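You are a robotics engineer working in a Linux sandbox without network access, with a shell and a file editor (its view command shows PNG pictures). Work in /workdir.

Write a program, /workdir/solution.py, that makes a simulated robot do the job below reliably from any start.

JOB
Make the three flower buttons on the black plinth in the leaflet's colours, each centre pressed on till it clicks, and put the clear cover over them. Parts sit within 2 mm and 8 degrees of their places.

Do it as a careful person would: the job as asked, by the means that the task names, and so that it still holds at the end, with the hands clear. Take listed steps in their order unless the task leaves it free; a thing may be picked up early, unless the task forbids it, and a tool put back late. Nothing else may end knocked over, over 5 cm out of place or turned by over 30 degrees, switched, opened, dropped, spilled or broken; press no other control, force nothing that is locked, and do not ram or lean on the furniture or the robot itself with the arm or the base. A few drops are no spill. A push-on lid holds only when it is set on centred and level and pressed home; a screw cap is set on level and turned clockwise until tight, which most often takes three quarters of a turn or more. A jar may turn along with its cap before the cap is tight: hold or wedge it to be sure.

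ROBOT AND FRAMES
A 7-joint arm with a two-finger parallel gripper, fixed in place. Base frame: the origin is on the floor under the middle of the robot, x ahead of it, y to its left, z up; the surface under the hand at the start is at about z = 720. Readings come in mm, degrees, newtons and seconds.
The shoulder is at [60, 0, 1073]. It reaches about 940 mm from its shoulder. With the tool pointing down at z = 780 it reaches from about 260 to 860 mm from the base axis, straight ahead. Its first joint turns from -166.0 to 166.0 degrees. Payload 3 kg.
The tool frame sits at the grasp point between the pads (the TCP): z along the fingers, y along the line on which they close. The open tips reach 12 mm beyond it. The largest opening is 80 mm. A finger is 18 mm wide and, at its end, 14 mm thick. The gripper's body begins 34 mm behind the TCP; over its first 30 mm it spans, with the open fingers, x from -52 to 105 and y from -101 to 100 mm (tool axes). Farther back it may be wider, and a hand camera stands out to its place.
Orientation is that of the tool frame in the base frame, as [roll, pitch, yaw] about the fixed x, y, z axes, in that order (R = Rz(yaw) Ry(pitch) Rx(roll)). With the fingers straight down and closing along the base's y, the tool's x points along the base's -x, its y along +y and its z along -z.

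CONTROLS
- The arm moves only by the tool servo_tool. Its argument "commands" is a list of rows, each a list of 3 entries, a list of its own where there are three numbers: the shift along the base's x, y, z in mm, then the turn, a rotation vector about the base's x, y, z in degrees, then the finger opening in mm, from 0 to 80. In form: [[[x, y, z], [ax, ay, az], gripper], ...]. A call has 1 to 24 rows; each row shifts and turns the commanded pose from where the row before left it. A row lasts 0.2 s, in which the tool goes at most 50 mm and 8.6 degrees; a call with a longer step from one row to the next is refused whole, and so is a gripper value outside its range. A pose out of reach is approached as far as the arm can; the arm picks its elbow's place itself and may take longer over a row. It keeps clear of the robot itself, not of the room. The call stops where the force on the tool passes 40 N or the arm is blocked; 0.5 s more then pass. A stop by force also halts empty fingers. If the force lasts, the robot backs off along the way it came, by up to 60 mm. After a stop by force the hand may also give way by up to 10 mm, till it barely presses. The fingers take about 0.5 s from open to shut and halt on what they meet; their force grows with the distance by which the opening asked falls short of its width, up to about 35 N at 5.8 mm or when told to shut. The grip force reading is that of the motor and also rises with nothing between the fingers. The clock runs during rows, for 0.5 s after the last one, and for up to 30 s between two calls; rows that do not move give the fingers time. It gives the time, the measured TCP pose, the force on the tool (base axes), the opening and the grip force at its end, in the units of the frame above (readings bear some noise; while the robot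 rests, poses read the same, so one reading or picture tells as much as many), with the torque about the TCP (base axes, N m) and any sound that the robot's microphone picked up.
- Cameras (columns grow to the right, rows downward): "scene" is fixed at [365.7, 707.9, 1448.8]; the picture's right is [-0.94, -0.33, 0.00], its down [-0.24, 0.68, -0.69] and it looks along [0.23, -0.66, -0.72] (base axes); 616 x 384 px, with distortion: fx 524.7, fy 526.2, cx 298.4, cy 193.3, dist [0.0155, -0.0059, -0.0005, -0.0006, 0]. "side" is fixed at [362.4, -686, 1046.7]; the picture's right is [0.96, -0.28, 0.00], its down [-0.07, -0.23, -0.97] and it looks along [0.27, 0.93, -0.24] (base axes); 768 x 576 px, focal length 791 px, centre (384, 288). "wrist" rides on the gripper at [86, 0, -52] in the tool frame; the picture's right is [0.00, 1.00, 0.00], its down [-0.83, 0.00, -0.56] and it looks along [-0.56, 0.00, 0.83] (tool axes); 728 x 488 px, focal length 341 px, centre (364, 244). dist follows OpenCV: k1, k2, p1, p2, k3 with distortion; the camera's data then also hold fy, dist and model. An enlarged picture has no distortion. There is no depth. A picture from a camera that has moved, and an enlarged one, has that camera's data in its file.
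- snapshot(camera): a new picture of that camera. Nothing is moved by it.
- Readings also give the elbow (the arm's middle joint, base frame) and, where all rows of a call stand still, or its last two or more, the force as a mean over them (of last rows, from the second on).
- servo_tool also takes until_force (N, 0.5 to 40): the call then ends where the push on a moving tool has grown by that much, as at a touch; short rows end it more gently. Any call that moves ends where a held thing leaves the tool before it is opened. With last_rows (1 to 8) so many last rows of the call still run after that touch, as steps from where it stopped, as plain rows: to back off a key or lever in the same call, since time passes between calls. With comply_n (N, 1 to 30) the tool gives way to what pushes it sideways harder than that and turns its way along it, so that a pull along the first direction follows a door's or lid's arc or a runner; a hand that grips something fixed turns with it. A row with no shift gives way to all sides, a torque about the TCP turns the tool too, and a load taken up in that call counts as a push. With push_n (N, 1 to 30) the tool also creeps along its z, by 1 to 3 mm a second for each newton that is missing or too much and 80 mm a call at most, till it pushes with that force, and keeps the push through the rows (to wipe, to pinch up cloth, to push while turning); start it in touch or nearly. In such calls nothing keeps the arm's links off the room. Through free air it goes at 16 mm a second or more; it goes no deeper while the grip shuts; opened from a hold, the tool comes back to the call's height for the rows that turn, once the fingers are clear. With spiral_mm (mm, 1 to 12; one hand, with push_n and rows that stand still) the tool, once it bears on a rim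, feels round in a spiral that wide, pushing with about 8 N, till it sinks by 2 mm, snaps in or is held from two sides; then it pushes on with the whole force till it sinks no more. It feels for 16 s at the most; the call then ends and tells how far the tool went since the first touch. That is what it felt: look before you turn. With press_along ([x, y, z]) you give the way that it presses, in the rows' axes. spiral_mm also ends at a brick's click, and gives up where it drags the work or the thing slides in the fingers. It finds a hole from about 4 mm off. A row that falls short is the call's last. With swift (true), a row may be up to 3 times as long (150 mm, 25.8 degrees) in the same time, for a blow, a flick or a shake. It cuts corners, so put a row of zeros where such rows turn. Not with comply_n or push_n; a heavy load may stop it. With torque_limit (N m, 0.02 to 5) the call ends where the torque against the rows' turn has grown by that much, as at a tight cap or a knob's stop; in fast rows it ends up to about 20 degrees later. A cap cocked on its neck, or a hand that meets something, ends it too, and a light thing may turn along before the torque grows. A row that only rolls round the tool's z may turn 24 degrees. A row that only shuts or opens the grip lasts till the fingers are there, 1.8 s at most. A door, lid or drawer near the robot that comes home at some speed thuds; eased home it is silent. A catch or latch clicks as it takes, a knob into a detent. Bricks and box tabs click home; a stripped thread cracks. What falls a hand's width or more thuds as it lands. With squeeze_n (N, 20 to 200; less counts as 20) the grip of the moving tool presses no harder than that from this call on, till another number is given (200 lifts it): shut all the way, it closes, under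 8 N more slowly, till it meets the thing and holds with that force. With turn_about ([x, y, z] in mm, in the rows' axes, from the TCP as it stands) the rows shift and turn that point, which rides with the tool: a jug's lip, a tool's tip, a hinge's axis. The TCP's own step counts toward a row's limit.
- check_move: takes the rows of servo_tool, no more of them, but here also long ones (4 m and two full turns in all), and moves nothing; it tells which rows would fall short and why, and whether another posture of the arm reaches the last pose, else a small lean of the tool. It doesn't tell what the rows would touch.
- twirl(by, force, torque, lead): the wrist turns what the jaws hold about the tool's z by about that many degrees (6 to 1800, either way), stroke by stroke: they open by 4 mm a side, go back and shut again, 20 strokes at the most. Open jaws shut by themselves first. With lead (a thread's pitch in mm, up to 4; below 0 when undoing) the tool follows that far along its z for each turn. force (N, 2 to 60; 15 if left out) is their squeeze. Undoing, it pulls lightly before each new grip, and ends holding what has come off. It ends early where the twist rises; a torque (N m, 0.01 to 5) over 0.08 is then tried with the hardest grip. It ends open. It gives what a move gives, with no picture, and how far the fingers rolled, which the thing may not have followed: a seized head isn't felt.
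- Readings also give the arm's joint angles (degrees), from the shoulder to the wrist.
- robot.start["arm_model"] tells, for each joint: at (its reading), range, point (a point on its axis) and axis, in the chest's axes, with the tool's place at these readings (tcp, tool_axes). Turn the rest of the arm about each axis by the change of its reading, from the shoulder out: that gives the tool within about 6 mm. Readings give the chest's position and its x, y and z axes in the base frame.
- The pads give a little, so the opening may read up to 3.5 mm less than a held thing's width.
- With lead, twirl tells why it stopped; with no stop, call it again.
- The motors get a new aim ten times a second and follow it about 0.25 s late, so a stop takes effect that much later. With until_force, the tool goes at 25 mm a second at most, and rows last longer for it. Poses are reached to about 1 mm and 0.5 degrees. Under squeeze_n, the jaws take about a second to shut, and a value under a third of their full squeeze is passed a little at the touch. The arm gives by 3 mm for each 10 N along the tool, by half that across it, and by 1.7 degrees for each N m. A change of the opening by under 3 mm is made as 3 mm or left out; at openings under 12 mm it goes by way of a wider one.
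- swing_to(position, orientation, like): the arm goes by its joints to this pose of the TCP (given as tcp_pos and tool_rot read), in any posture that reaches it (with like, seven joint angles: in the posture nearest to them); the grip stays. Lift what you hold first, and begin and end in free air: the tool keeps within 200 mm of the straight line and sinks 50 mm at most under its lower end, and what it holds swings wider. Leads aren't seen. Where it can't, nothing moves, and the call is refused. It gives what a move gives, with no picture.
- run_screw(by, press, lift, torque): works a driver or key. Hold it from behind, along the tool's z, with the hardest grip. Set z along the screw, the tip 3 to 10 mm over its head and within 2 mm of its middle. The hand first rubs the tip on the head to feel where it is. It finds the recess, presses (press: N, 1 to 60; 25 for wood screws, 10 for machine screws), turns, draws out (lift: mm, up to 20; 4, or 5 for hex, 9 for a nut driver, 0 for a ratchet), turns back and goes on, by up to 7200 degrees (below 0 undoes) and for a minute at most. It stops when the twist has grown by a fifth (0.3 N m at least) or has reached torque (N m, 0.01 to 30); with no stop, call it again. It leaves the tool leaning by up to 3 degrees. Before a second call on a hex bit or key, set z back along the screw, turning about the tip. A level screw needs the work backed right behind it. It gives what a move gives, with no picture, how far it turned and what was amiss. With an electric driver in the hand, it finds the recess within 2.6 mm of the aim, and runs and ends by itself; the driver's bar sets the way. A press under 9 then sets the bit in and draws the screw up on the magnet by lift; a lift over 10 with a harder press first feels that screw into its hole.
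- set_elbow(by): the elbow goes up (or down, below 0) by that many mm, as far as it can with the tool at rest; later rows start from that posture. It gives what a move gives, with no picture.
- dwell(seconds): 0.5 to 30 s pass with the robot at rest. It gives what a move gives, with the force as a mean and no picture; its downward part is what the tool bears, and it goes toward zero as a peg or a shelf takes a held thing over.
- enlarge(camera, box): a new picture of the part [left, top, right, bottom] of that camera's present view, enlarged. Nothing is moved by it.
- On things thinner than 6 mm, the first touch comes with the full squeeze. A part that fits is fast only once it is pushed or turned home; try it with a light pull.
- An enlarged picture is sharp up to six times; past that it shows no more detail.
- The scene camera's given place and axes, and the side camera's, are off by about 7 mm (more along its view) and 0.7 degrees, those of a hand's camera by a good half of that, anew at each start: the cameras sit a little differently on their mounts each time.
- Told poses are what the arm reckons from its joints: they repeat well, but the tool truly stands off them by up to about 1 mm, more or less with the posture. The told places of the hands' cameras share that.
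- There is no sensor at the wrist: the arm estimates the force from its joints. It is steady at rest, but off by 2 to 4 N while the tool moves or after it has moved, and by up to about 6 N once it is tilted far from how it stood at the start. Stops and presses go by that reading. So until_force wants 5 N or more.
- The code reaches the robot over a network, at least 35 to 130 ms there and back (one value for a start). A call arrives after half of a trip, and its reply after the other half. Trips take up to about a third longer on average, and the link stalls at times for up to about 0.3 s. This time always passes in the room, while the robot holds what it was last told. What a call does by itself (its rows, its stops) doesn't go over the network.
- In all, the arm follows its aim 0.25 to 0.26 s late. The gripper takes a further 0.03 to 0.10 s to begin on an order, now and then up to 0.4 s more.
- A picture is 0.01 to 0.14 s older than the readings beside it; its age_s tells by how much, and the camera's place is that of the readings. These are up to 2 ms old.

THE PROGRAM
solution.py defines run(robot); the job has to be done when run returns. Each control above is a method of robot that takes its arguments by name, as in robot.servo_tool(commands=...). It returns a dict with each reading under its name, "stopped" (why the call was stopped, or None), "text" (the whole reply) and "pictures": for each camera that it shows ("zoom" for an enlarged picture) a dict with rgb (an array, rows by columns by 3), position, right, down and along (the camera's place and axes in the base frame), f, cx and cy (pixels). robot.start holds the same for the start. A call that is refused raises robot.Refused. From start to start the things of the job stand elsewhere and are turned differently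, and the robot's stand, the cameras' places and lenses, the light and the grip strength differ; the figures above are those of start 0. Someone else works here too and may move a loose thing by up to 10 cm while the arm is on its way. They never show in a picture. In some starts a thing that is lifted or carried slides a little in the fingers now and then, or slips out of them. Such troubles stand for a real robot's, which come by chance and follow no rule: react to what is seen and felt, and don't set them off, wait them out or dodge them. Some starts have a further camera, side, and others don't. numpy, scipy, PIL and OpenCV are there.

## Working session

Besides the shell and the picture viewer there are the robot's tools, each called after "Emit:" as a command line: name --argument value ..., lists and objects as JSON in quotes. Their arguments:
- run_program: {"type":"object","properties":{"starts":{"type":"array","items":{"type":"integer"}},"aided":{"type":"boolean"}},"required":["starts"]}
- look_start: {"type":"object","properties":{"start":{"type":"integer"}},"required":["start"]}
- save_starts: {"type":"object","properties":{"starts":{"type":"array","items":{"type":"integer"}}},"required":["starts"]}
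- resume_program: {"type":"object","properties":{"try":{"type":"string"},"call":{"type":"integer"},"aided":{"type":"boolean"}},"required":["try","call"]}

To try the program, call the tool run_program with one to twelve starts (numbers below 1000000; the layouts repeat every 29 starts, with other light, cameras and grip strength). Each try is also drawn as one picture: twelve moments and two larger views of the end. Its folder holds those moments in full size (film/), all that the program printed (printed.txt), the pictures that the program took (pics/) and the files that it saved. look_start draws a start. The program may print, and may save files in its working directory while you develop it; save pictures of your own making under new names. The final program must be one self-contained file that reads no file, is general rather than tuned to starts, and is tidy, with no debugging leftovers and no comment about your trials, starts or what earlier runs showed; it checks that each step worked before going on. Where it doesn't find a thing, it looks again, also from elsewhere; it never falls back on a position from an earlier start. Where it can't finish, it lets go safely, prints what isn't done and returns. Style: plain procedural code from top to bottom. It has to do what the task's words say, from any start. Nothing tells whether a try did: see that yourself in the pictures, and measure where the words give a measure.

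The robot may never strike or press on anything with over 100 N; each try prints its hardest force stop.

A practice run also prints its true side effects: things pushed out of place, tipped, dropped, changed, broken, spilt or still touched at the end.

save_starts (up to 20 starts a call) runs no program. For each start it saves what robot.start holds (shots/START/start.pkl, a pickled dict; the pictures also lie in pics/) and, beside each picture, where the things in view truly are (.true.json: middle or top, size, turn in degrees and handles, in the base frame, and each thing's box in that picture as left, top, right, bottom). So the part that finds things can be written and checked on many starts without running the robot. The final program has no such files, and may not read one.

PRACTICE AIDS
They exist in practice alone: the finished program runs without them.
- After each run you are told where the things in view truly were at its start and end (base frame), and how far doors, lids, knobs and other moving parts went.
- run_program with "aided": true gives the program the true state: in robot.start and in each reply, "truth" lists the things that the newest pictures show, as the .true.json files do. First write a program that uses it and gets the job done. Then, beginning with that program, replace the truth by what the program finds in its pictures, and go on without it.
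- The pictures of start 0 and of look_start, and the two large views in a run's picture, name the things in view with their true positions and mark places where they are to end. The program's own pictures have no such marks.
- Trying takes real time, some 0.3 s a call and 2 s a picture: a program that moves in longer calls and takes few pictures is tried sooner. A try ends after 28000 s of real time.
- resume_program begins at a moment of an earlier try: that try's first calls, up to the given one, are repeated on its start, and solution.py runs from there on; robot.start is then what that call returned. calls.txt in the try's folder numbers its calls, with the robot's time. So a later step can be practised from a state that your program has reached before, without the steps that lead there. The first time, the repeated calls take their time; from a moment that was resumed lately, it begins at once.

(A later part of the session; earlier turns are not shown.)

```bash
cd /workdir; cd dev; cat build.sh; wc -l p*.py; cat p5_job.py
```

```text
#!/bin/bash
cd /workdir/dev
case $1 in
 aided) cat p1_*.py p2_*.py p3_*.py aided.py p5_*.py debug.py > ../solution.py;;
 debug) cat p[1-5]_*.py debug.py > ../solution.py;;
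 final) cat p[1-5]_*.py > ../solution.py;;
esac
[ -n "$2" ] && cat $2 >> ../solution.py
python3 -m py_compile ../solution.py && wc -l ../solution.py
  167 p1_geom.py
  440 p2_vision.py
  238 p3_motion.py
  390 p4_find.py
  733 p5_job.py
    8 probe.py
 1976 total
# ---------------------------------------------------------------- looking closely

LEAST_AGREEMENT = {"back": 0.55, "large": 0.5, "small": 0.5, "centre": 0.3, "cover": 0.45, "seats": 0.33}
LEAST_SHADING = {"large": 0.016, "small": 0.007}
OTHER_SIDES = (0.0, 60.0, -50.0, 120.0)


def guesses_for(kind, pose):
    """The ways in which a thing at about this pose may rest."""
    place = shift(*pose[:3, 3])
    if kind in PETALS:
        return [place @ turn(z=yaw) for yaw in range(0, 72, 6)]
    if kind == "back":
        return [place] + [place @ turn(z=way) @ turn(y=TIPPED) for way in range(0, 360, 20)]
    return [place, place @ shift(z=10.0) @ turn(x=180.0)] if kind == "centre" else [pose @ turn(z=yaw) for yaw in range(-3, 4)]


def looks_right(views, thing, pose):
    """Whether each view shows the thing's outline at about this pose, and its colour."""
    kind = thing["kind"]
    scores = [best_fit([view], kind, [pose], 1.0, ONE_VIEW)[0] for view in views]
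    return min(scores, default=0.0) > LEAST_AGREEMENT[kind] and colour_of(views, kind, pose, 1.3) == thing["colour"]


def inspect(thing):
    """Look at the thing from above and fit it there: the views, or none if it is not in its place."""
    kind, pose = thing["kind"], thing["pose"]
    turned = OTHER_SIDES[misses_at(kind, pose) % len(OTHER_SIDES)]
    travel(viewpoint(pose[:3, 3], 130.0 if kind == "cover" else 85.0, 50.0, turned), 80.0)
    views = look_at(kind, pose, 16.0)
    pose = best_fit(views, kind, guesses_for(kind, pose), 12.0 if kind in ("centre", "cover") else 7.0, RESTING)[1]
    slack = (3.0, 3.0, 1.0, 8.0, 8.0, 8.0) if tilt_of(pose) > 10.0 else RESTING
    pose = fit(views, kind, pose, slack, (0.8, 0.5, 0.4))
    if not looks_right(views, thing, pose):
        return []
    thing.update(pose=pose, slack=slack)
    return views


def views_round(place, size, height, ahead):
    """Views of a square about the place, from three sides."""
    views = []
    for turned in (-60.0, 40.0, 140.0):
        travel(viewpoint(place, height, ahead, turned), 80.0)
        views += look(box_points(place - [size, size, 12.0], place + [size, size, 12.0], 1000.0), 0.0)
    return views


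def face_down(views, thing, pose):
    """Whether a fallen ring shows its flat underside in place of its rounded top. Each turning over lowers the bar."""
    kind = thing["kind"]
    if kind not in PETALS or any(apart(pose, proper_pose(kind, seat)) < 10.0 for seat in state["clicked"]):
        return False
    # A picture is exposed for what it shows, so a white ring may burn out unless it fills the picture.
    shading = rim_shading(views + look_at(kind, pose, 0.0), kind, pose)
    return shading is not None and shading < LEAST_SHADING[kind] * 0.7 ** state["turned"].count((kind, thing["colour"]))


def search(thing):
    """Look round the thing's last place for it, however it may lie: close views of it, or none."""
    kind, colour, place = thing["kind"], thing["colour"], np.r_[thing["pose"][:2, 3], TABLE + 22.0]
    size, heights, tried = abs(corners_of(kind)).max(), TABLE + np.arange(0.0, 50.0, 3.0) + 30.0 * (kind == "cover"), []
    known = [other["pose"] for other in state["things"] if other["kind"] == kind and other is not thing and not other["fallen"]]
    for _, rough, _ in fallen_poses(views_round(place, 90.0 + size, 170.0 + size, -25.0), kind, colour, place, 90.0, heights, 6):
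        if len(tried) < 3 and all(apart(rough, other) > 12.0 for other in tried + known * (kind not in PETALS)):
            tried.append(rough)
            views = views_round(rough[:3, 3], size + 14.0, 65.0 + size, 20.0)
            span = 24.0 if kind == "cover" else 14.0
            for _, pose, slack in fallen_poses(views, kind, colour, rough[:3, 3], span, rough[2, 3] + np.arange(-12.0, 12.1), 2)[:1]:
< truncated lines 163-495 >
...R = 2.5
IN_HAND = {"back": (1.5, 0.5, 1.5, 1.0, 6.0, 1.0), "large": (1.0, 0.5, 1.5, 2.0, 5.0, 2.0), "small": (1.0, 0.5, 1.5, 2.0, 5.0, 2.0),
           "centre": (1.0, 0.3, 0.5, 0.3, 0.5, 0.3), "cover": (2.0, 0.3, 1.0, 0.2, 2.0, 0.2)}


def plan_seat(kind, held, seat):
    """Of the turns in which the part is rightly seated, the one that suits the hand best."""
    costs = {}
    for yaw in range(0, 360, {"large": 72, "small": 72, "cover": 180}.get(kind, 10)):
        goal = proper_pose(kind, seat) @ turn(z=yaw)
        tool = goal @ inverse(held)
        costs[yaw] = awkwardness(tool) + 2.0 * max(6.0 - clearance(tool, GRIPS[kind][0] + 7.0, goal), 0.0)
    return min(costs, key=costs.get)


def see_held(kind, held):
    """Look at the part in the fingers, where it may have slid or swung: its pose in the tool frame, or None if unseen."""
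    views = [from_tool(view) for view in look_at(kind, state["tool"] @ held, 10.0)]
    pitch = bearing(-held[2::-2, 2]) * (kind == "back")
    guesses = [nudged(held, [0, 0, sunk, 0, angle, 0]) for sunk in ((0.0,) if kind == "centre" else (0.0, 3.0, 6.0))
               for angle in {0.0, -pitch / 2, -pitch}]
    score, pose = best_fit(views, "bare centre" if kind == "centre" else kind, guesses, (6.0, 0.6), IN_HAND[kind])
    # The fingers hide a ring's sides, so its distance from the camera is better known from where it was taken.
    if kind in PETALS:
        pose = fit(views, kind, pose, IN_HAND[kind], (0.8, 0.5, 0.4), held)
    return pose if score > 0.33 else None


def see_seat(kind, seat):
    """Look at the plinth and at the seat's post: the part's proper pose, or None if the plinth is gone or the back is out of its hole."""
    if not see_plinth():
        return None
    goal, post = proper_pose(kind, seat), proper_pose("back", seat)
    if kind in ("back", "cover"):
        return goal
    score, post = best_fit(look(apply(post, [[0, 0, 8.0]]), 12.0), "post", [post], 2.0, (0.5, 0.5, 0.05, 0.1, 0.1, 0.1))
    if score > 0.45:
        goal[:2, 3] = post[:2, 3]
        return goal
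    widest = "back" if kind == "large" else "large"
    pose = proper_pose(widest, seat)
    if seated_fit(look_at(widest, pose, 8.0), widest, pose)[0] > LEAST_AGREEMENT[widest]:
        return goal
    state["built"].remove(("back", seat))
    return None


def unsupported(kind, seat):
    """Whether the back that this part goes on is out of its hole."""
    return kind not in ("back", "cover") and ("back", seat) not in state["built"]


def press_home(seat):
    """Push the centre down till it has clicked and bears firmly: whether it clicked."""
    for _ in range(10):
        if state["force"][2] > (13.0 if seat in state["clicked"] else 26.0) or not servo([np.array([0, 0, -1.5, 0, 0, 0])]):
            break
    return seat in state["clicked"]


def insert(kind, goal, held, feeling):
    """Lower the part onto its seat, feeling round for it if told to: whether it went on."""
    tool = goal @ inverse(held)
    above = shift(z=ENTRY[kind] + 3.0) @ tool
    bottom = tool[2, 3] + max(goal[2, 3] - SEATED[kind] + FLOOR[kind] - lowest_tip(tool, GRIPS[kind][0]), 0.0)
    if not move(above, step=10.0):
        return False
    settle(above, 0.25)
    short = lower(at_height(tool, bottom)) if holding() else np.inf
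    if short > NEAR and holding():
        short = lower(at_height(state["tool"], bottom), 1.0, 12.0)
    if short > max(NEAR, ENTRY[kind] - 3.0) and feeling and holding():
        servo([STILL] * 3, push_n=8.0, spiral_mm=3.0, press_along=[0.0, 0.0, -1.0])
        short = state["tool"][2, 3] - bottom
    return short < NEAR and holding()


def sits_right(kind, colour, seat):
    """Whether the part is seen to lie in its place, or a centre was heard to snap on and not to come off. If not, it counts as loose."""
    pose, seen = proper_pose(kind, seat), seat in state["clicked"]
    if kind != "centre":
        score, fitted = seated_fit(look_at(kind, pose, 8.0), kind, pose)
        seen = score > LEAST_AGREEMENT[kind] and apart(pose, fitted) < 4.0 and tilt_of(fitted) < 6.0
        pose = fitted if seen else pose
    turned = abs(turned_from(proper_pose(kind, seat), pose)) if kind in PETALS else 0.0
    if seen and turned < (6.5 if seat in state["clicked"] else 4.0):
        return True
    state["things"].insert(0, {"kind": kind, "colour": colour, "pose": pose, "fallen": not seen})
    return False


def place(thing, grasped, seat):
    """Lift the part, carry it to its seat and set it there: whether it sits right."""
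    kind, held, tries, unseen = thing["kind"], grasped, 0, 0
    rise(12.0, 4.0)
    for _ in range(8):
        if tries > 4 or unseen > 1 or not holding() or not check_plinth():
            break
        spin = turn(z=plan_seat(kind, held, seat))
        hover = shift(z=ENTRY[kind] + (30.0 if kind == "cover" else 20.0)) @ proper_pose(kind, seat) @ spin
        goal = see_seat(kind, seat) if holding() and travel(hover @ inverse(held)) else None
        if unsupported(kind, seat):
            put_aside(thing, held)
            return False
        seen = None if goal is None else see_held(kind, grasped)
        if seen is None:
            unseen += goal is not None
            continue
        held, state["load"] = seen, apply(seen, corners_of(kind))
        home = insert(kind, goal @ spin, held, tries > 1)
        if kind == "centre":
            home = (home or seat in state["clicked"]) and press_home(seat)
        if home:
            let_go()
            rise(HOVER, 10.0, 2)
            return sits_right(kind, thing["colour"], seat)
        tries += 1
        rise(ENTRY[kind] + 10.0, 4.0)
    set_down(thing, held, thing["pose"])
    return False


def on_seat(thing, seat):
    """Whether the part lies on its guide, down at its seat."""
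    goal, pose = proper_pose(thing["kind"], seat), thing["pose"]
    along = abs(pose[:3, 0] @ goal[:3, 0]) if thing["kind"] == "cover" else 1.0
    return apart(goal, pose) < 5.0 and abs(pose[2, 3] - goal[2, 3]) < 3.5 and pose[2, 2] > 0.99 and along > 0.995


def touch(thing, spot, within):
    """Bring the shut fingertips down on a spot on the thing's top: how far over it they are stopped; infinite if they can't get there."""
    tools = [tool_pose(apply(thing["pose"], spot) + [0, 0, TIP], heading) for heading in range(0, 360, 15)]
    tool = best_option([(0.0, tool, thing, tool) for tool in tools], 0.0)
    if tool is None or not travel(shift(z=HOVER) @ tool, 0.0):
        return np.inf
    settle(shift(z=HOVER) @ tool, within)
    # The force reading is unsteady in motion and may end the way down in free air.
    for _ in range(3):
        over = lower(shift(z=-3.0) @ tool) - 3.0
        if over < 9.0:
            break
    return over


def press_on(thing, seat):
    """Press a centre that sits loose on its post home with the shut fingertips. One that bears the push at its seat is home already."""
    top = CENTRE_PROFILE[-1][1]
    if touch(thing, [0, 0, top], 0.5) < 2.0:
        press_home(seat)
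        if state["force"][2] > 26.0 and state["tool"][2, 3] - TIP - top < proper_pose("centre", seat)[2, 3] + 1.0:
            state["clicked"].add(seat)
    rise(HOVER, 10.0)


def turn_ring(thing, views, by, lift):
    """Turn a ring on its post, lifted by so much off what lies under it."""
    held = pick(thing, views, state["plinth"][2, 3] + FLOOR[thing["kind"]])
    if held is not None:
        pose = state["tool"] @ held @ turn(z=by)
        rise(lift)
        move(shift(z=lift) @ pose @ inverse(held))
        leave(thing, pose)
        thing["fallen"] = False


def finish_on_seat(thing, views, seat):
    """Turn a ring on its post the right way, or press a centre home where it sits: whether the part now sits right."""
    kind = thing["kind"]
    turned = turned_from(proper_pose(kind, seat), thing["pose"]) if kind in PETALS else 0.0
    if abs(turned) > 3.0:
        # Under a centre it can't be lifted and the other ring may turn along, so it is turned no farther than need be.
        spare, lift = (1.5, 0.0) if seat in state["clicked"] else (0.0, 1.8)
        turn_ring(thing, views, spare * np.sign(turned) - turned, lift)
        return False
    if kind == "centre":
        press_on(thing, seat)
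        if seat not in state["clicked"]:
            return False
    state["things"] = [other for other in state["things"] if other is not thing]
    return True


# ---------------------------------------------------------------- the job

def begin(robot):
    """Take stock of the robot, learn how its hand camera sits and survey the table."""
    wrist, scene = (robot.start["pictures"][camera] for camera in ("wrist", "scene"))
    state.clear()
    state.update({"robot": robot, "clicked": set(), "grip": 80.0, "load": NO_LOAD, "mount": np.eye(4), "leaflet": None, "sweeps": 0,
                  "built": [], "things": [], "misses": [], "blocked": [], "turned": [], "turns": {}, "first grips": {},
                  "heights": [TABLE + PLINTH_TOP], "plinth checked": False})
    note(robot.start)
    state["camera"] = inverse(state["tool"]) @ told_pose(wrist)
    state["lens"] = {"f": wrist["f"], "middle": np.array([wrist["cx"], wrist["cy"]]), "size": wrist["rgb"].shape[1::-1]}
    along = np.array(scene["along"])
    state["middle"] = scene["position"] + along * (TABLE - scene["position"][2]) / along[2]
    state.update({"corner": np.round(state["middle"][:2]) - MAP // 2, "plinth": shift(*state["middle"] + [0, 0, PLINTH_TOP])})
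    unwind(sweep_poses()[0])
    survey(calibrate())


def take(thing, views):
    """Pick the part up if it lies so that it can be set, else make it lie better: its pose in the tool frame, or None."""
    kind = thing["kind"]
    if thing.pop("cramped", False) or kind == "cover" and tilt_of(thing["pose"]) > 27.0:
        drag_clear(thing)
    elif kind != "cover" and thing["pose"][2, 2] < 0.5:
        turn_over(thing, views)
    else:
        return pick(thing, views)
    return None


def add_part(kind, colour, seat):
    """Do one step of the leaflet: whether it is done."""
    for _ in range(16):
        thing, views = locate(kind, colour) if not unsupported(kind, seat) and check_plinth() else (None, [])
        if thing is None:
            return False
        if on_seat(thing, seat):
            if finish_on_seat(thing, views, seat):
                return True
            continue
        held = take(thing, views)
        if held is not None:
            state["first grips"].setdefault(kind, state["tool"])
            if place(thing, held, seat):
                return True
    return False


def take_apart(seat):
    """Put aside the rings that were thrown off the seat with its back, so that the button can be begun again."""
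    pose = proper_pose("back", seat)
    rings = [(kind, colour) for kind, colour, own in STEPS[::-1] if own == seat and kind in PETALS and (kind, seat) in state["built"]]
    state["built"] = [step for step in state["built"] if step[1] != seat]
    for kind, colour in rings:
        thing = {"kind": kind, "colour": colour, "pose": pose, "fallen": True}
        state["things"].insert(0, thing)
        # What lies under a ring may come along with it, so it is only free once it is seen flat on the table.
        for _ in range(6):
            views = search(thing)
            if not views or thing["pose"][2, 3] < TABLE + 3.0:
                break
            pose, held = thing["pose"], take(thing, views)
            if held is not None:
                put_aside(thing, held)
    state["things"].insert(0, {"kind": "back", "colour": None, "pose": pose, "fallen": True})


def cover_down():
    """Feel whether the cover is level and down. If an edge rests on the plinth's step, slide the cover that way till it drops."""
    thing = {"kind": "cover", "pose": proper_pose("cover", 1), "fallen": False}
    for _ in range(6):
        heights = []
        for spot in ([-55.0, 0, 0], [55.0, -14.0, 0], [55.0, 14.0, 0]):
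            heights.append(touch(thing, spot, 2.0))
            rise(HOVER)
        if max(heights) > 10.0:
            return False
        slopes = np.array([np.mean(heights[1:]) - heights[0], heights[2] - heights[1], 0.0])
        uphill = np.sign(slopes) * (abs(slopes) > 1.6)
        if not uphill.any():
            return np.mean(heights) < 3.5
        if touch(thing, [0, 0, 0], 2.0) < 10.0:
            move(shift(*5.0 * thing["pose"][:3, :3] @ uphill) @ state["tool"], step=2.5, push_n=6.0, press_along=[0.0, 0.0, -1.0])
        rise(HOVER)
    return False


def uncover():
    """Take the cover off again and put it where it was first taken from."""
    thing = {"kind": "cover", "colour": None, "pose": proper_pose("cover", 1), "fallen": False}
    state["built"].remove(("cover", 1))
    for _ in OTHER_SIDES:
        views = inspect(thing) or search(thing)
        held = pick(thing, views) if views else None
        if held is not None:
            rise(25.0, 4.0)
            set_down(thing, held, state["first grips"]["cover"] @ held)
            return


def flower_right(seat):
    """Check the rings and the centre on a seat. The step of one that no longer sits right is to be done again."""
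    travel(viewpoint(proper_pose("back", seat)[:3, 3], 85.0, 50.0), 80.0)
    if not see_plinth():
        return False
    for kind, colour, _ in [step for step in STEPS if step[2] == seat and step[0] not in ("back", "cover")]:
        if (kind, seat) in state["built"] and not sits_right(kind, colour, seat):
            state["built"].remove((kind, seat))
            return False
    return True


def build():
    """Do the leaflet's steps in their order, going back to any that has not held."""
    for _ in range(len(STEPS) + 20):
        if not check_plinth():
            return
        kind, colour, seat = steps_left()[0]
        if not all(flower_right(other) for other in {"centre": [seat], "cover": range(len(SEATS))}.get(kind, [])):
            continue
        if not add_part(kind, colour, seat):
            if not unsupported(kind, seat):
                return
            take_apart(seat)
            continue
        state["built"].append((kind, seat))
        if kind == "cover":
            if cover_down() and (all(flower_right(other) for other in range(len(SEATS))) or not steps_left()):
                return
            uncover()


def withdraw():
    """Put down whatever is still held and take the hand clear."""
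    if holding():
        lower(at_height(state["tool"], TABLE))
        let_go()
    travel(viewpoint(520.0 * direction(bearing(state["tool"][:3, 3])), TABLE + 220.0, 0.0), 80.0)


def run(robot):
    try:
        begin(robot)
        build()
    except robot.Refused as refusal:
        print("The robot refused a call:", refusal)
    withdraw()
    for kind, colour, seat in steps_left():
        print("Not done:", "the cover" if kind == "cover" else f"button {seat + 1}: {kind}" + (f" {colour} ring" if colour else ""))
```

```bash
cd /workdir/dev; sed -n 58,230p p5_job.py
```

```text
def search(thing):
    """Look round the thing's last place for it, however it may lie: close views of it, or none."""
    kind, colour, place = thing["kind"], thing["colour"], np.r_[thing["pose"][:2, 3], TABLE + 22.0]
    size, heights, tried = abs(corners_of(kind)).max(), TABLE + np.arange(0.0, 50.0, 3.0) + 30.0 * (kind == "cover"), []
    known = [other["pose"] for other in state["things"] if other["kind"] == kind and other is not thing and not other["fallen"]]
    for _, rough, _ in fallen_poses(views_round(place, 90.0 + size, 170.0 + size, -25.0), kind, colour, place, 90.0, heights, 6):
        if len(tried) < 3 and all(apart(rough, other) > 12.0 for other in tried + known * (kind not in PETALS)):
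            tried.append(rough)
            views = views_round(rough[:3, 3], size + 14.0, 65.0 + size, 20.0)
            span = 24.0 if kind == "cover" else 14.0
            for _, pose, slack in fallen_poses(views, kind, colour, rough[:3, 3], span, rough[2, 3] + np.arange(-12.0, 12.1), 2)[:1]:
                if looks_right(views, thing, pose):
                    thing.update(pose=pose @ turn(x=180.0 * face_down(views, thing, pose)), slack=slack, fallen=True)
                    return views
    return []


def locate(kind, colour):
    """Find a loose part of this kind, surveying the table anew where need be: the thing and close views of it."""
    corners = [state["middle"] + [x, y, 0] for x in (-90, 90) for y in (-90, 90)]
    rim = [state["middle"] + 260.0 * direction(angle) for angle in range(0, 360, 40)]
    for attempt in range(6):
        thing = next((thing for thing in state["things"] if (thing["kind"], thing["colour"]) == (kind, colour)), None)
        if thing:
            views = [] if thing["fallen"] else inspect(thing)
            views = views or (search(thing) if thing["fallen"] or attempt else [])
            if views:
                return thing, views
            state["misses"].append((kind, thing["pose"]))
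        survey()
    for place in corners + [place for place in rim if 330.0 < np.hypot(*place[:2]) < 930.0]:
        thing = {"kind": kind, "colour": colour, "pose": shift(*place), "fallen": True}
        views = search(thing)
        if views:
            state["things"].insert(0, thing)
            return thing, views
    return None, []


def stand_plinth(pose):
    """Note where the plinth stands. One slanting view tells height from distance poorly, so its height is the mean of all."""
    state["plinth"] = shift(*pose[:2, 3], np.mean(state["heights"])) @ turn(z=bearing(pose[:3, 0]))
    state["plinth checked"] = True


def check_plinth():
    """Make sure of the plinth's place and, by its label and the parts on it, of which way round it stands."""
    for _ in range(5):
        if state["plinth checked"]:
            return True
        pose, views = state["plinth"], []
        for side in (-1, 1):
            spot = apply(pose, [0, side * 105.0, 0])
            travel(viewpoint(spot, 100.0, 86.0, bearing(-side * pose[:3, 1]) - bearing(spot)), 80.0)
            views += look_at("plinth", pose, 10.0)
        pose = best_fit(views, "plinth", guesses_for("plinth", pose) + guesses_for("plinth", pose @ turn(z=180.0)), 6.0, SQUARE)[1]
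        sureness = label_side(views, pose) + agreement(views, "seats", pose) - agreement(views, "seats", pose @ turn(z=180.0))
        pose = pose @ turn(z=180.0 * (sureness < 0))
        scores = [best_fit([view], "seats", [pose], 1.5, ONE_VIEW)[0] for view in views]
        if abs(sureness) > 0.04 and min(scores, default=0.0) > LEAST_AGREEMENT["seats"]:
            stand_plinth(pose)
        else:
            state["misses"].append(("plinth", state["plinth"]))
            survey()
    return state["plinth checked"]


def turned_from(goal, pose):
    """By how much a ring is turned against its proper pose."""
    return wrapped(bearing(pose[:3, 0]) - bearing(goal[:3, 0]), 72.0)


def seated_fit(views, kind, goal):
    """The fit of a part that lies near its proper pose, a ring turned any way: (agreement, pose)."""
    turns = range(-36, 36, 6) if kind in PETALS else [0]
    return best_fit(views, kind, [goal @ turn(z=yaw) for yaw in turns], 5.0, (1.0, 1.0, 0.3, 3.0, 3.0, 5.0))


def see_plinth():
    """Look at the plinth, which is easily pushed, from where the hand is: whether it is still there. If not, survey anew."""
    views = look_at("plinth", state["plinth"], 4.0)
    rings = {seat: seated_fit(views, "large", proper_pose("large", seat)) for kind, seat in state["built"] if kind == "back"}
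    state["turns"] = {seat: turned_from(state["plinth"], pose) for seat, (score, pose) in rings.items() if score > LEAST_AGREEMENT["large"]}
    guesses = [state["plinth"] @ turn(z=yaw) for yaw in (-3.0, -1.5, 0.0, 1.5, 3.0)]
    pose = best_fit(views, "plinth", guesses, 5.0, (3.0, 3.0, 3.0, 0.02, 0.02, 1.0))[1]
    if agreement(views, "seats", pose) < LEAST_AGREEMENT["seats"]:
        state["plinth checked"] = False
        survey()
        return False
    state["heights"].append(np.clip(pose[2, 3], TABLE + PLINTH_TOP - 2.5, TABLE + PLINTH_TOP + 2.5))
    stand_plinth(fit(views, "plinth", at_height(pose, np.mean(state["heights"])), (3.0, 3.0, 0.01, 0.02, 0.02, 1.0)))
    return True


# ---------------------------------------------------------------- picking up

# Per kind: the width between the pads, how much wider they come in, and the fingertips' level in the part's frame.
GRIPS = {"back": (7.0, 8.0, 1.3), "large": (39.7, 10.0, -3.5), "small": (28.3, 10.0, -2.6),
         "centre": (15.0, 7.0, 1.0), "cover": (57.0, 13.0, -10.0)}
HOVER = 32.0


def lowest_tip(tool, width):
    return apply(tool, [(x, y * width / 2, TIP) for x in (-9.0, 9.0) for y in (-1, 1)])[:, 2].min()


def pitched(heading, pitch, place=(0.0, 0.0, 0.0)):
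    """A tool pose that leans about the line on which the fingers close; above 0 the hand camera goes up."""
    return tool_pose(place, heading, pitch * direction(heading + 90.0))


def grasp_pose(thing, heading, pitch, aside):
    """The tool with its pads about the part's axis and its lowest fingertip at the proper level; the angles are in the part's frame."""
    kind = thing["kind"]
    width, _, level = GRIPS[kind]
    # With a leaning tool, the low centre is only reached by the pads' lower corner.
    aside += {"cover": 12.0, "centre": np.sign(pitch) * np.clip(0.14 * (abs(pitch) - 12.0), 0.0, 3.0)}.get(kind, 0.0)
    local = pitched(heading, pitch) @ shift(aside, 0, -8.0)
    if kind in PETALS:
        offset, radius = PETALS[kind]
        level -= 3.0 * np.sin(np.radians(abs(pitch)))
        local = local @ shift(y=np.sign(np.cos(np.radians(5 * bearing(local[:3, 1])))) * (offset + radius - width / 2))
    return thing["pose"] @ shift(z=level - lowest_tip(local, width)) @ local


def clutter_cost(tool, opening, thing):
    """A cost for low parts of the hand over anything but bare table."""
    cost, weights = 0.0, (30.0, 30.0) if thing["fallen"] else (8.0, 12.0 * (thing["kind"] in ("back", "centre")))
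    for points, weight in zip((BODY_POINTS, finger_points(opening)), weights):
        points = apply(tool, points)
        low = np.clip((TABLE + 36.0 - points[:, 2]) / 15.0, 0.0, 1.0) * (np.hypot(*(points - thing["pose"][:3, 3])[:, :2].T) > 18.0)
        over = low * on_map(state["clutter"], points)
        cost += weight * (0.5 * over.max() + over.sum() / (low.sum() + 1.0))
    return cost


def best_option(options, opening):
    """Of options (cost, tool pose, thing, plan) the plan that, all told, suits the hand best; None if it reaches none."""
    ranked = []
    for cost, tool, thing, plan in options:
        heading = tool_angles(tool)[0]
        near = [other for other in state["blocked"] if apart(tool, other) < 25.0]
        blocked = sum(abs(wrapped(heading - tool_angles(other)[0], 180.0)) < 20.0 for other in near)
        ranked.append((cost + awkwardness(tool) + 8.0 * blocked, tool, thing, plan))
    least, best = np.inf, None
    for cost, tool, thing, plan in sorted(ranked, key=lambda option: option[0]):
        if cost < least and leaflet_gap(tool) > 5.0:
            gap = clearance(tool, opening, thing["pose"])
            cost += 2.0 * max(5.0 - gap, 0.0) + 30.0 * (gap < 0.5) + clutter_cost(tool, opening, thing)
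            if cost < least and (tilt_of(tool) < 32.0 or reachable(*poses_between(state["tool"], tool, 150.0, 40.0))):
                least, best = cost, plan
    return best


def plan_grasp(thing):
    """The best heading, pitch and shift aside to take the thing with, or None."""
    kind, options = thing["kind"], []
    headings = (0.0, 180.0) if kind == "cover" else np.arange(18.0, 360.0, 36.0) if kind in PETALS else np.arange(0.0, 360.0, 7.5)
    pitches = (0.0,) if kind == "cover" else np.arange(-35.0, 36.0, 5.0)
    for plan in product(headings, pitches, (0.0, -4.0, 4.0) if thing["fallen"] and kind not in PETALS else (0.0,)):
        tool = grasp_pose(thing, *plan)
        options.append((abs(plan[1]) / 3.0 + abs(plan[2]) + 15.0 * abs(tool[2, 1]), tool, thing, plan))
    return best_option(options, sum(GRIPS[kind][:2]))


def draw_nearer(thing):
    """Slide the cover toward the robot with the fingertips on its top, till the hand has room to take it."""
    pose = thing["pose"]
    inward = -np.sign(pose[:3, 1] @ pose[:3, 3]) * unit(pose[:3, 1] * [1, 1, 0])
    distance = 8.0 + next((d for d in range(5, 80, 5) if plan_grasp({**thing, "pose": shift(*d * inward) @ pose})), 80.0)
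    options = []
    for heading, sign in ((bearing(-inward), -1.0), (bearing(inward), 1.0)):
```

```bash
cd /workdir/dev; sed -n 230,395p p5_job.py
```

```text
    for heading, sign in ((bearing(-inward), -1.0), (bearing(inward), 1.0)):
        for pitch in np.arange(0.0, 26.0, 5.0):
            tool = pitched(heading, sign * pitch)
            tool = shift(*pose[:3, 3] - [0, 0, lowest_tip(tool, 80.0)] - apply(tool, [0, 0, TIP]) * [1, 1, 0]) @ tool
            options.append((awkwardness(tool) + pitch / 5.0 + 2.0 * max(10.0 - clearance(tool, 80.0, pose), 0.0), tool))
    cost, tool = min(options, key=lambda option: option[0])
    if np.isfinite(cost) and travel(shift(z=HOVER) @ tool, 80.0):
        there = agreement(look_at("cover", pose), "cover", pose) > 0.15
        if there and move(shift(z=5.0) @ tool, step=10.0) and lower(shift(z=-5.0) @ tool, 1.0) > 1.0:
            move(shift(*distance * inward) @ state["tool"], step=3.0, push_n=8.0, press_along=[0.0, 0.0, -1.0])
            thing["pose"] = shift(*distance * inward) @ pose
        rise(HOVER)


def let_go():
    state["load"] = NO_LOAD
    set_grip(state["width"] + 7.0)


def grasp(thing, views, aim, width):
    """Shut the fingers on the thing, in the tool pose that aim gives for it: its pose in the tool frame, or None."""
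    kind, closing = thing["kind"], aim(thing)[:3, 1]
    above = shift(*HOVER * unit([0, 0, 1.0] - closing[2] * closing))
    if not travel(above @ aim(thing), width + GRIPS[kind][1]):
        state["blocked"].append(aim(thing))
        return None
    close_views = look_at(kind, thing["pose"])
    score, pose = best_fit(close_views, kind, [thing["pose"]], 2.0, np.minimum(thing["slack"], 1.0))
    if score < 0.6 * LEAST_AGREEMENT[kind]:
        # Missed twice from close by, it lies in some other way.
        thing.update(fallen=thing["fallen"] or thing.get("doubted", False), doubted=True)
        return None
    thing["pose"] = fit(views[-2:] + close_views, kind, pose, thing["slack"], (0.8, 0.5, 0.4), thing["pose"])
    tool, state["width"] = aim(thing), width
    settle(above @ tool, 0.5)
    # A ring that lies flat is taken with the fingertips on what it lies on.
    if lower(tool, 5.0) > (-GRIPS[kind][2] - 0.3 if kind in PETALS else 1.5) and lowest_tip(state["tool"], width) > TABLE + 0.8:
        state["blocked"].append(tool)
        thing["cramped"] = thing["fallen"] and kind != "cover" and thing["pose"][2, 3] < TABLE + PLINTH_TOP
        move(above @ tool, step=15.0)
        return None
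    set_grip(0.0)
    if not width - 4.0 < state["opening"] < width + 3.5:
        thing["fallen"] = True
        let_go()
        move(above @ tool, step=15.0)
        return None
    held = inverse(tool) @ thing["pose"]
    held[0:3:2, 3] = (inverse(state["tool"]) @ thing["pose"])[0:3:2, 3]
    state["load"] = apply(held, corners_of(kind))
    state["things"] = [other for other in state["things"] if other is not thing]
    return held


def pick(thing, views, floor=-np.inf):
    """Take hold of the part as it is to be set, with the fingertips over a floor: its pose in the tool frame, or None."""
    plan, width = plan_grasp(thing), GRIPS[thing["kind"]][0]

    def aim(thing):
        tool = grasp_pose(thing, *plan)
        return shift(z=max(floor - lowest_tip(tool, width), 0.0)) @ tool

    if plan is None and thing["kind"] == "cover":
        draw_nearer(thing)
    return plan and grasp(thing, views, aim, width)


def leave(thing, pose):
    """Open the hand and go up, and remember that the part lies somehow near this pose, or near where it was lost."""
    thing.update(pose=pose if holding() else shift(*state["dropped"]), fallen=True)
    state["things"].insert(0, thing)
    let_go()
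    rise(HOVER, 10.0)


def set_down(thing, held, pose):
    """Put the held part down in this pose."""
    tool = pose @ inverse(held)
    if holding() and travel(shift(z=20.0) @ tool):
        lower(tool)
    leave(thing, pose)


# ---------------------------------------------------------------- freeing a fallen part and turning it over

# At the last pitch the hand camera keeps the part off the table. Only a ring, which has to pass the upright, is let go so.
PITCHES = (0.0, 14.0, -11.0, 28.0, -22.0, 42.0, -33.0, 53.0, -52.0)


def crowding(spot, radius):
    """A cost for anything but bare table within the radius of a spot."""
    room = min(distance_to([[*spot[:2], TABLE + 10.0]], *obstacle) for obstacle in obstacles())
    return max(radius - room, 0.0) / 5.0 + 30.0 * round_about(state["clutter"], shift(*spot), 0.0, 0.3 * radius, 0.6 * radius).mean()


def put_aside(thing, held, pitch=None):
    """Put the held part down on bare table: level, or with the tool at this pitch."""
    pitch = -bearing(-held[2::-2, 2]) if pitch is None else pitch
    rise(12.0, 4.0)
    options, hand = [], np.vstack([BODY_POINTS, finger_points(state["width"]), state["load"]])
    for x, y in product(np.arange(-150.0, 151.0, 50.0), repeat=2):
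        spot = state["middle"] + [x, y, 0]
        crowded = crowding(spot, 70.0)
        for heading in range(0, 360, 30):
            tool = pitched(heading, pitch, spot)
            tool = shift(z=TABLE + 1.0 - apply(tool, hand)[:, 2].min()) @ tool
            cost = crowded + apart(tool, state["tool"]) / 100.0 + max(60.0 - spare_reach(tool), 0.0) / 10.0
            options.append((cost, tool, {**thing, "pose": tool @ held}, tool @ held))
    pose = best_option(options, state["width"] + 7.0)
    set_down(thing, held, thing["pose"] if pose is None else pose)


def drag_clear(thing):
    """Slide a part that lies too near to other things into the open, or a leaning cover downhill, with the shut fingertips on its top."""
    points, options = apply(thing["pose"], corners_of(thing["kind"])), []
    ways, length, band, doubt = direction(np.arange(0.0, 360.0, 15.0)), 45.0, 1.5, 2.5
    if thing["kind"] == "cover":
        ways, length, band, doubt = [unit(thing["pose"][:3, 2] * [1, 1, 0])], 22.0, 20.0, 6.0
    top = points[points[:, 2] > points[:, 2].max() - band].mean(0)
    for way in ways:
        cost = sum(crowding(thing["pose"][:3, 3] + distance * way, 30.0) for distance in (10.0, 25.0, 40.0, 55.0))
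        for heading, ahead in product(range(0, 360, 15), (0.0, 5.0)):
            tool = tool_pose(top + [0, 0, TIP] + ahead * way, heading)
            options.append((cost + ahead / 2 + 0.1 * max(40.0 - spare_reach(shift(*length * way) @ tool), 0.0), tool, thing, (tool, way)))
    tool, way = best_option(options, 0.0) or (None, None)
    if tool is not None and travel(shift(z=HOVER) @ tool, 0.0):
        if -4.5 < lower(shift(z=-6.0) @ tool, 3.0) - 6.0 < doubt:
            move(shift(*length * way) @ state["tool"], step=3.0, push_n=6.0, press_along=[0.0, 0.0, -1.0])
        else:
            state["blocked"].append(tool)
        rise(HOVER)


def span_of(thing, heading):
    """The part's width for fingers with this heading, and the middle between the two places where they meet it."""
    kind = thing["kind"]
    profile = CENTRE_PROFILE if kind == "centre" else DISC_PROFILE + SHANK_PROFILE + POST_PROFILE
    points = apply(thing["pose"], ring_outline(np.array([0, 0, 1000.0]), kind)[:, :3] if kind in PETALS else revolved(profile))
    across = points @ direction(heading + 90.0)
    return np.ptp(across), (points[across < across.min() + 0.2].mean(0) + points[across > across.max() - 0.2].mean(0)) / 2


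def rim_grasp_pose(thing, heading, pitch):
    """The tool with its pads' lower corner across the part's rim and the fingertips just over what it lies on."""
    (width, middle), floor = span_of(thing, heading), apply(thing["pose"], corners_of(thing["kind"]))[:, 2].min()
    inset = min(middle[2] - floor + 0.5, 6.0)
    tool = pitched(heading, pitch, middle) @ shift((9.0 - inset) * np.clip(pitch / 40.0, -1.0, 1.0), 0, inset - TIP)
    return shift(z=max(min(floor + 1.5, middle[2] - 2.0) - lowest_tip(tool, width), 0.0)) @ tool


def turn_over(thing, views):
    """Take a part that lies the wrong way up, and put it on bare table turned as far toward upright as the hand can lean."""
    kind, axis, options = thing["kind"], thing["pose"][:3, 2], []
    first = bearing(thing["pose"][:3, 0] if abs(axis[2]) > 0.96 else axis)
    for plan in product(first + np.arange(0.0, 360.0, 36.0 if kind in PETALS else 18.0), PITCHES[:-1]):
        tool = rim_grasp_pose(thing, *plan)
        upward = [(pitched(plan[0], pitch) @ inverse(tool))[2, :3] @ axis for pitch in (PITCHES if kind in PETALS else PITCHES[:-1])]
        slants = np.degrees(np.arccos(np.minimum(upward, 0.75 if kind in PETALS else 0.96)))
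        options.append((slants.min() / (1.5 if kind in PETALS else 4.0), tool, thing, (plan, PITCHES[np.argmin(slants)])))
    plan, pitch = best_option(options, span_of(thing, first)[0] + GRIPS[kind][1]) or (None, None)
    held = plan and grasp(thing, views, lambda thing: rim_grasp_pose(thing, *plan), span_of(thing, plan[0])[0])
    if held is None:
        return
    state["turned"].append((kind, thing["colour"]))
    put_aside(thing, held, pitch)
```

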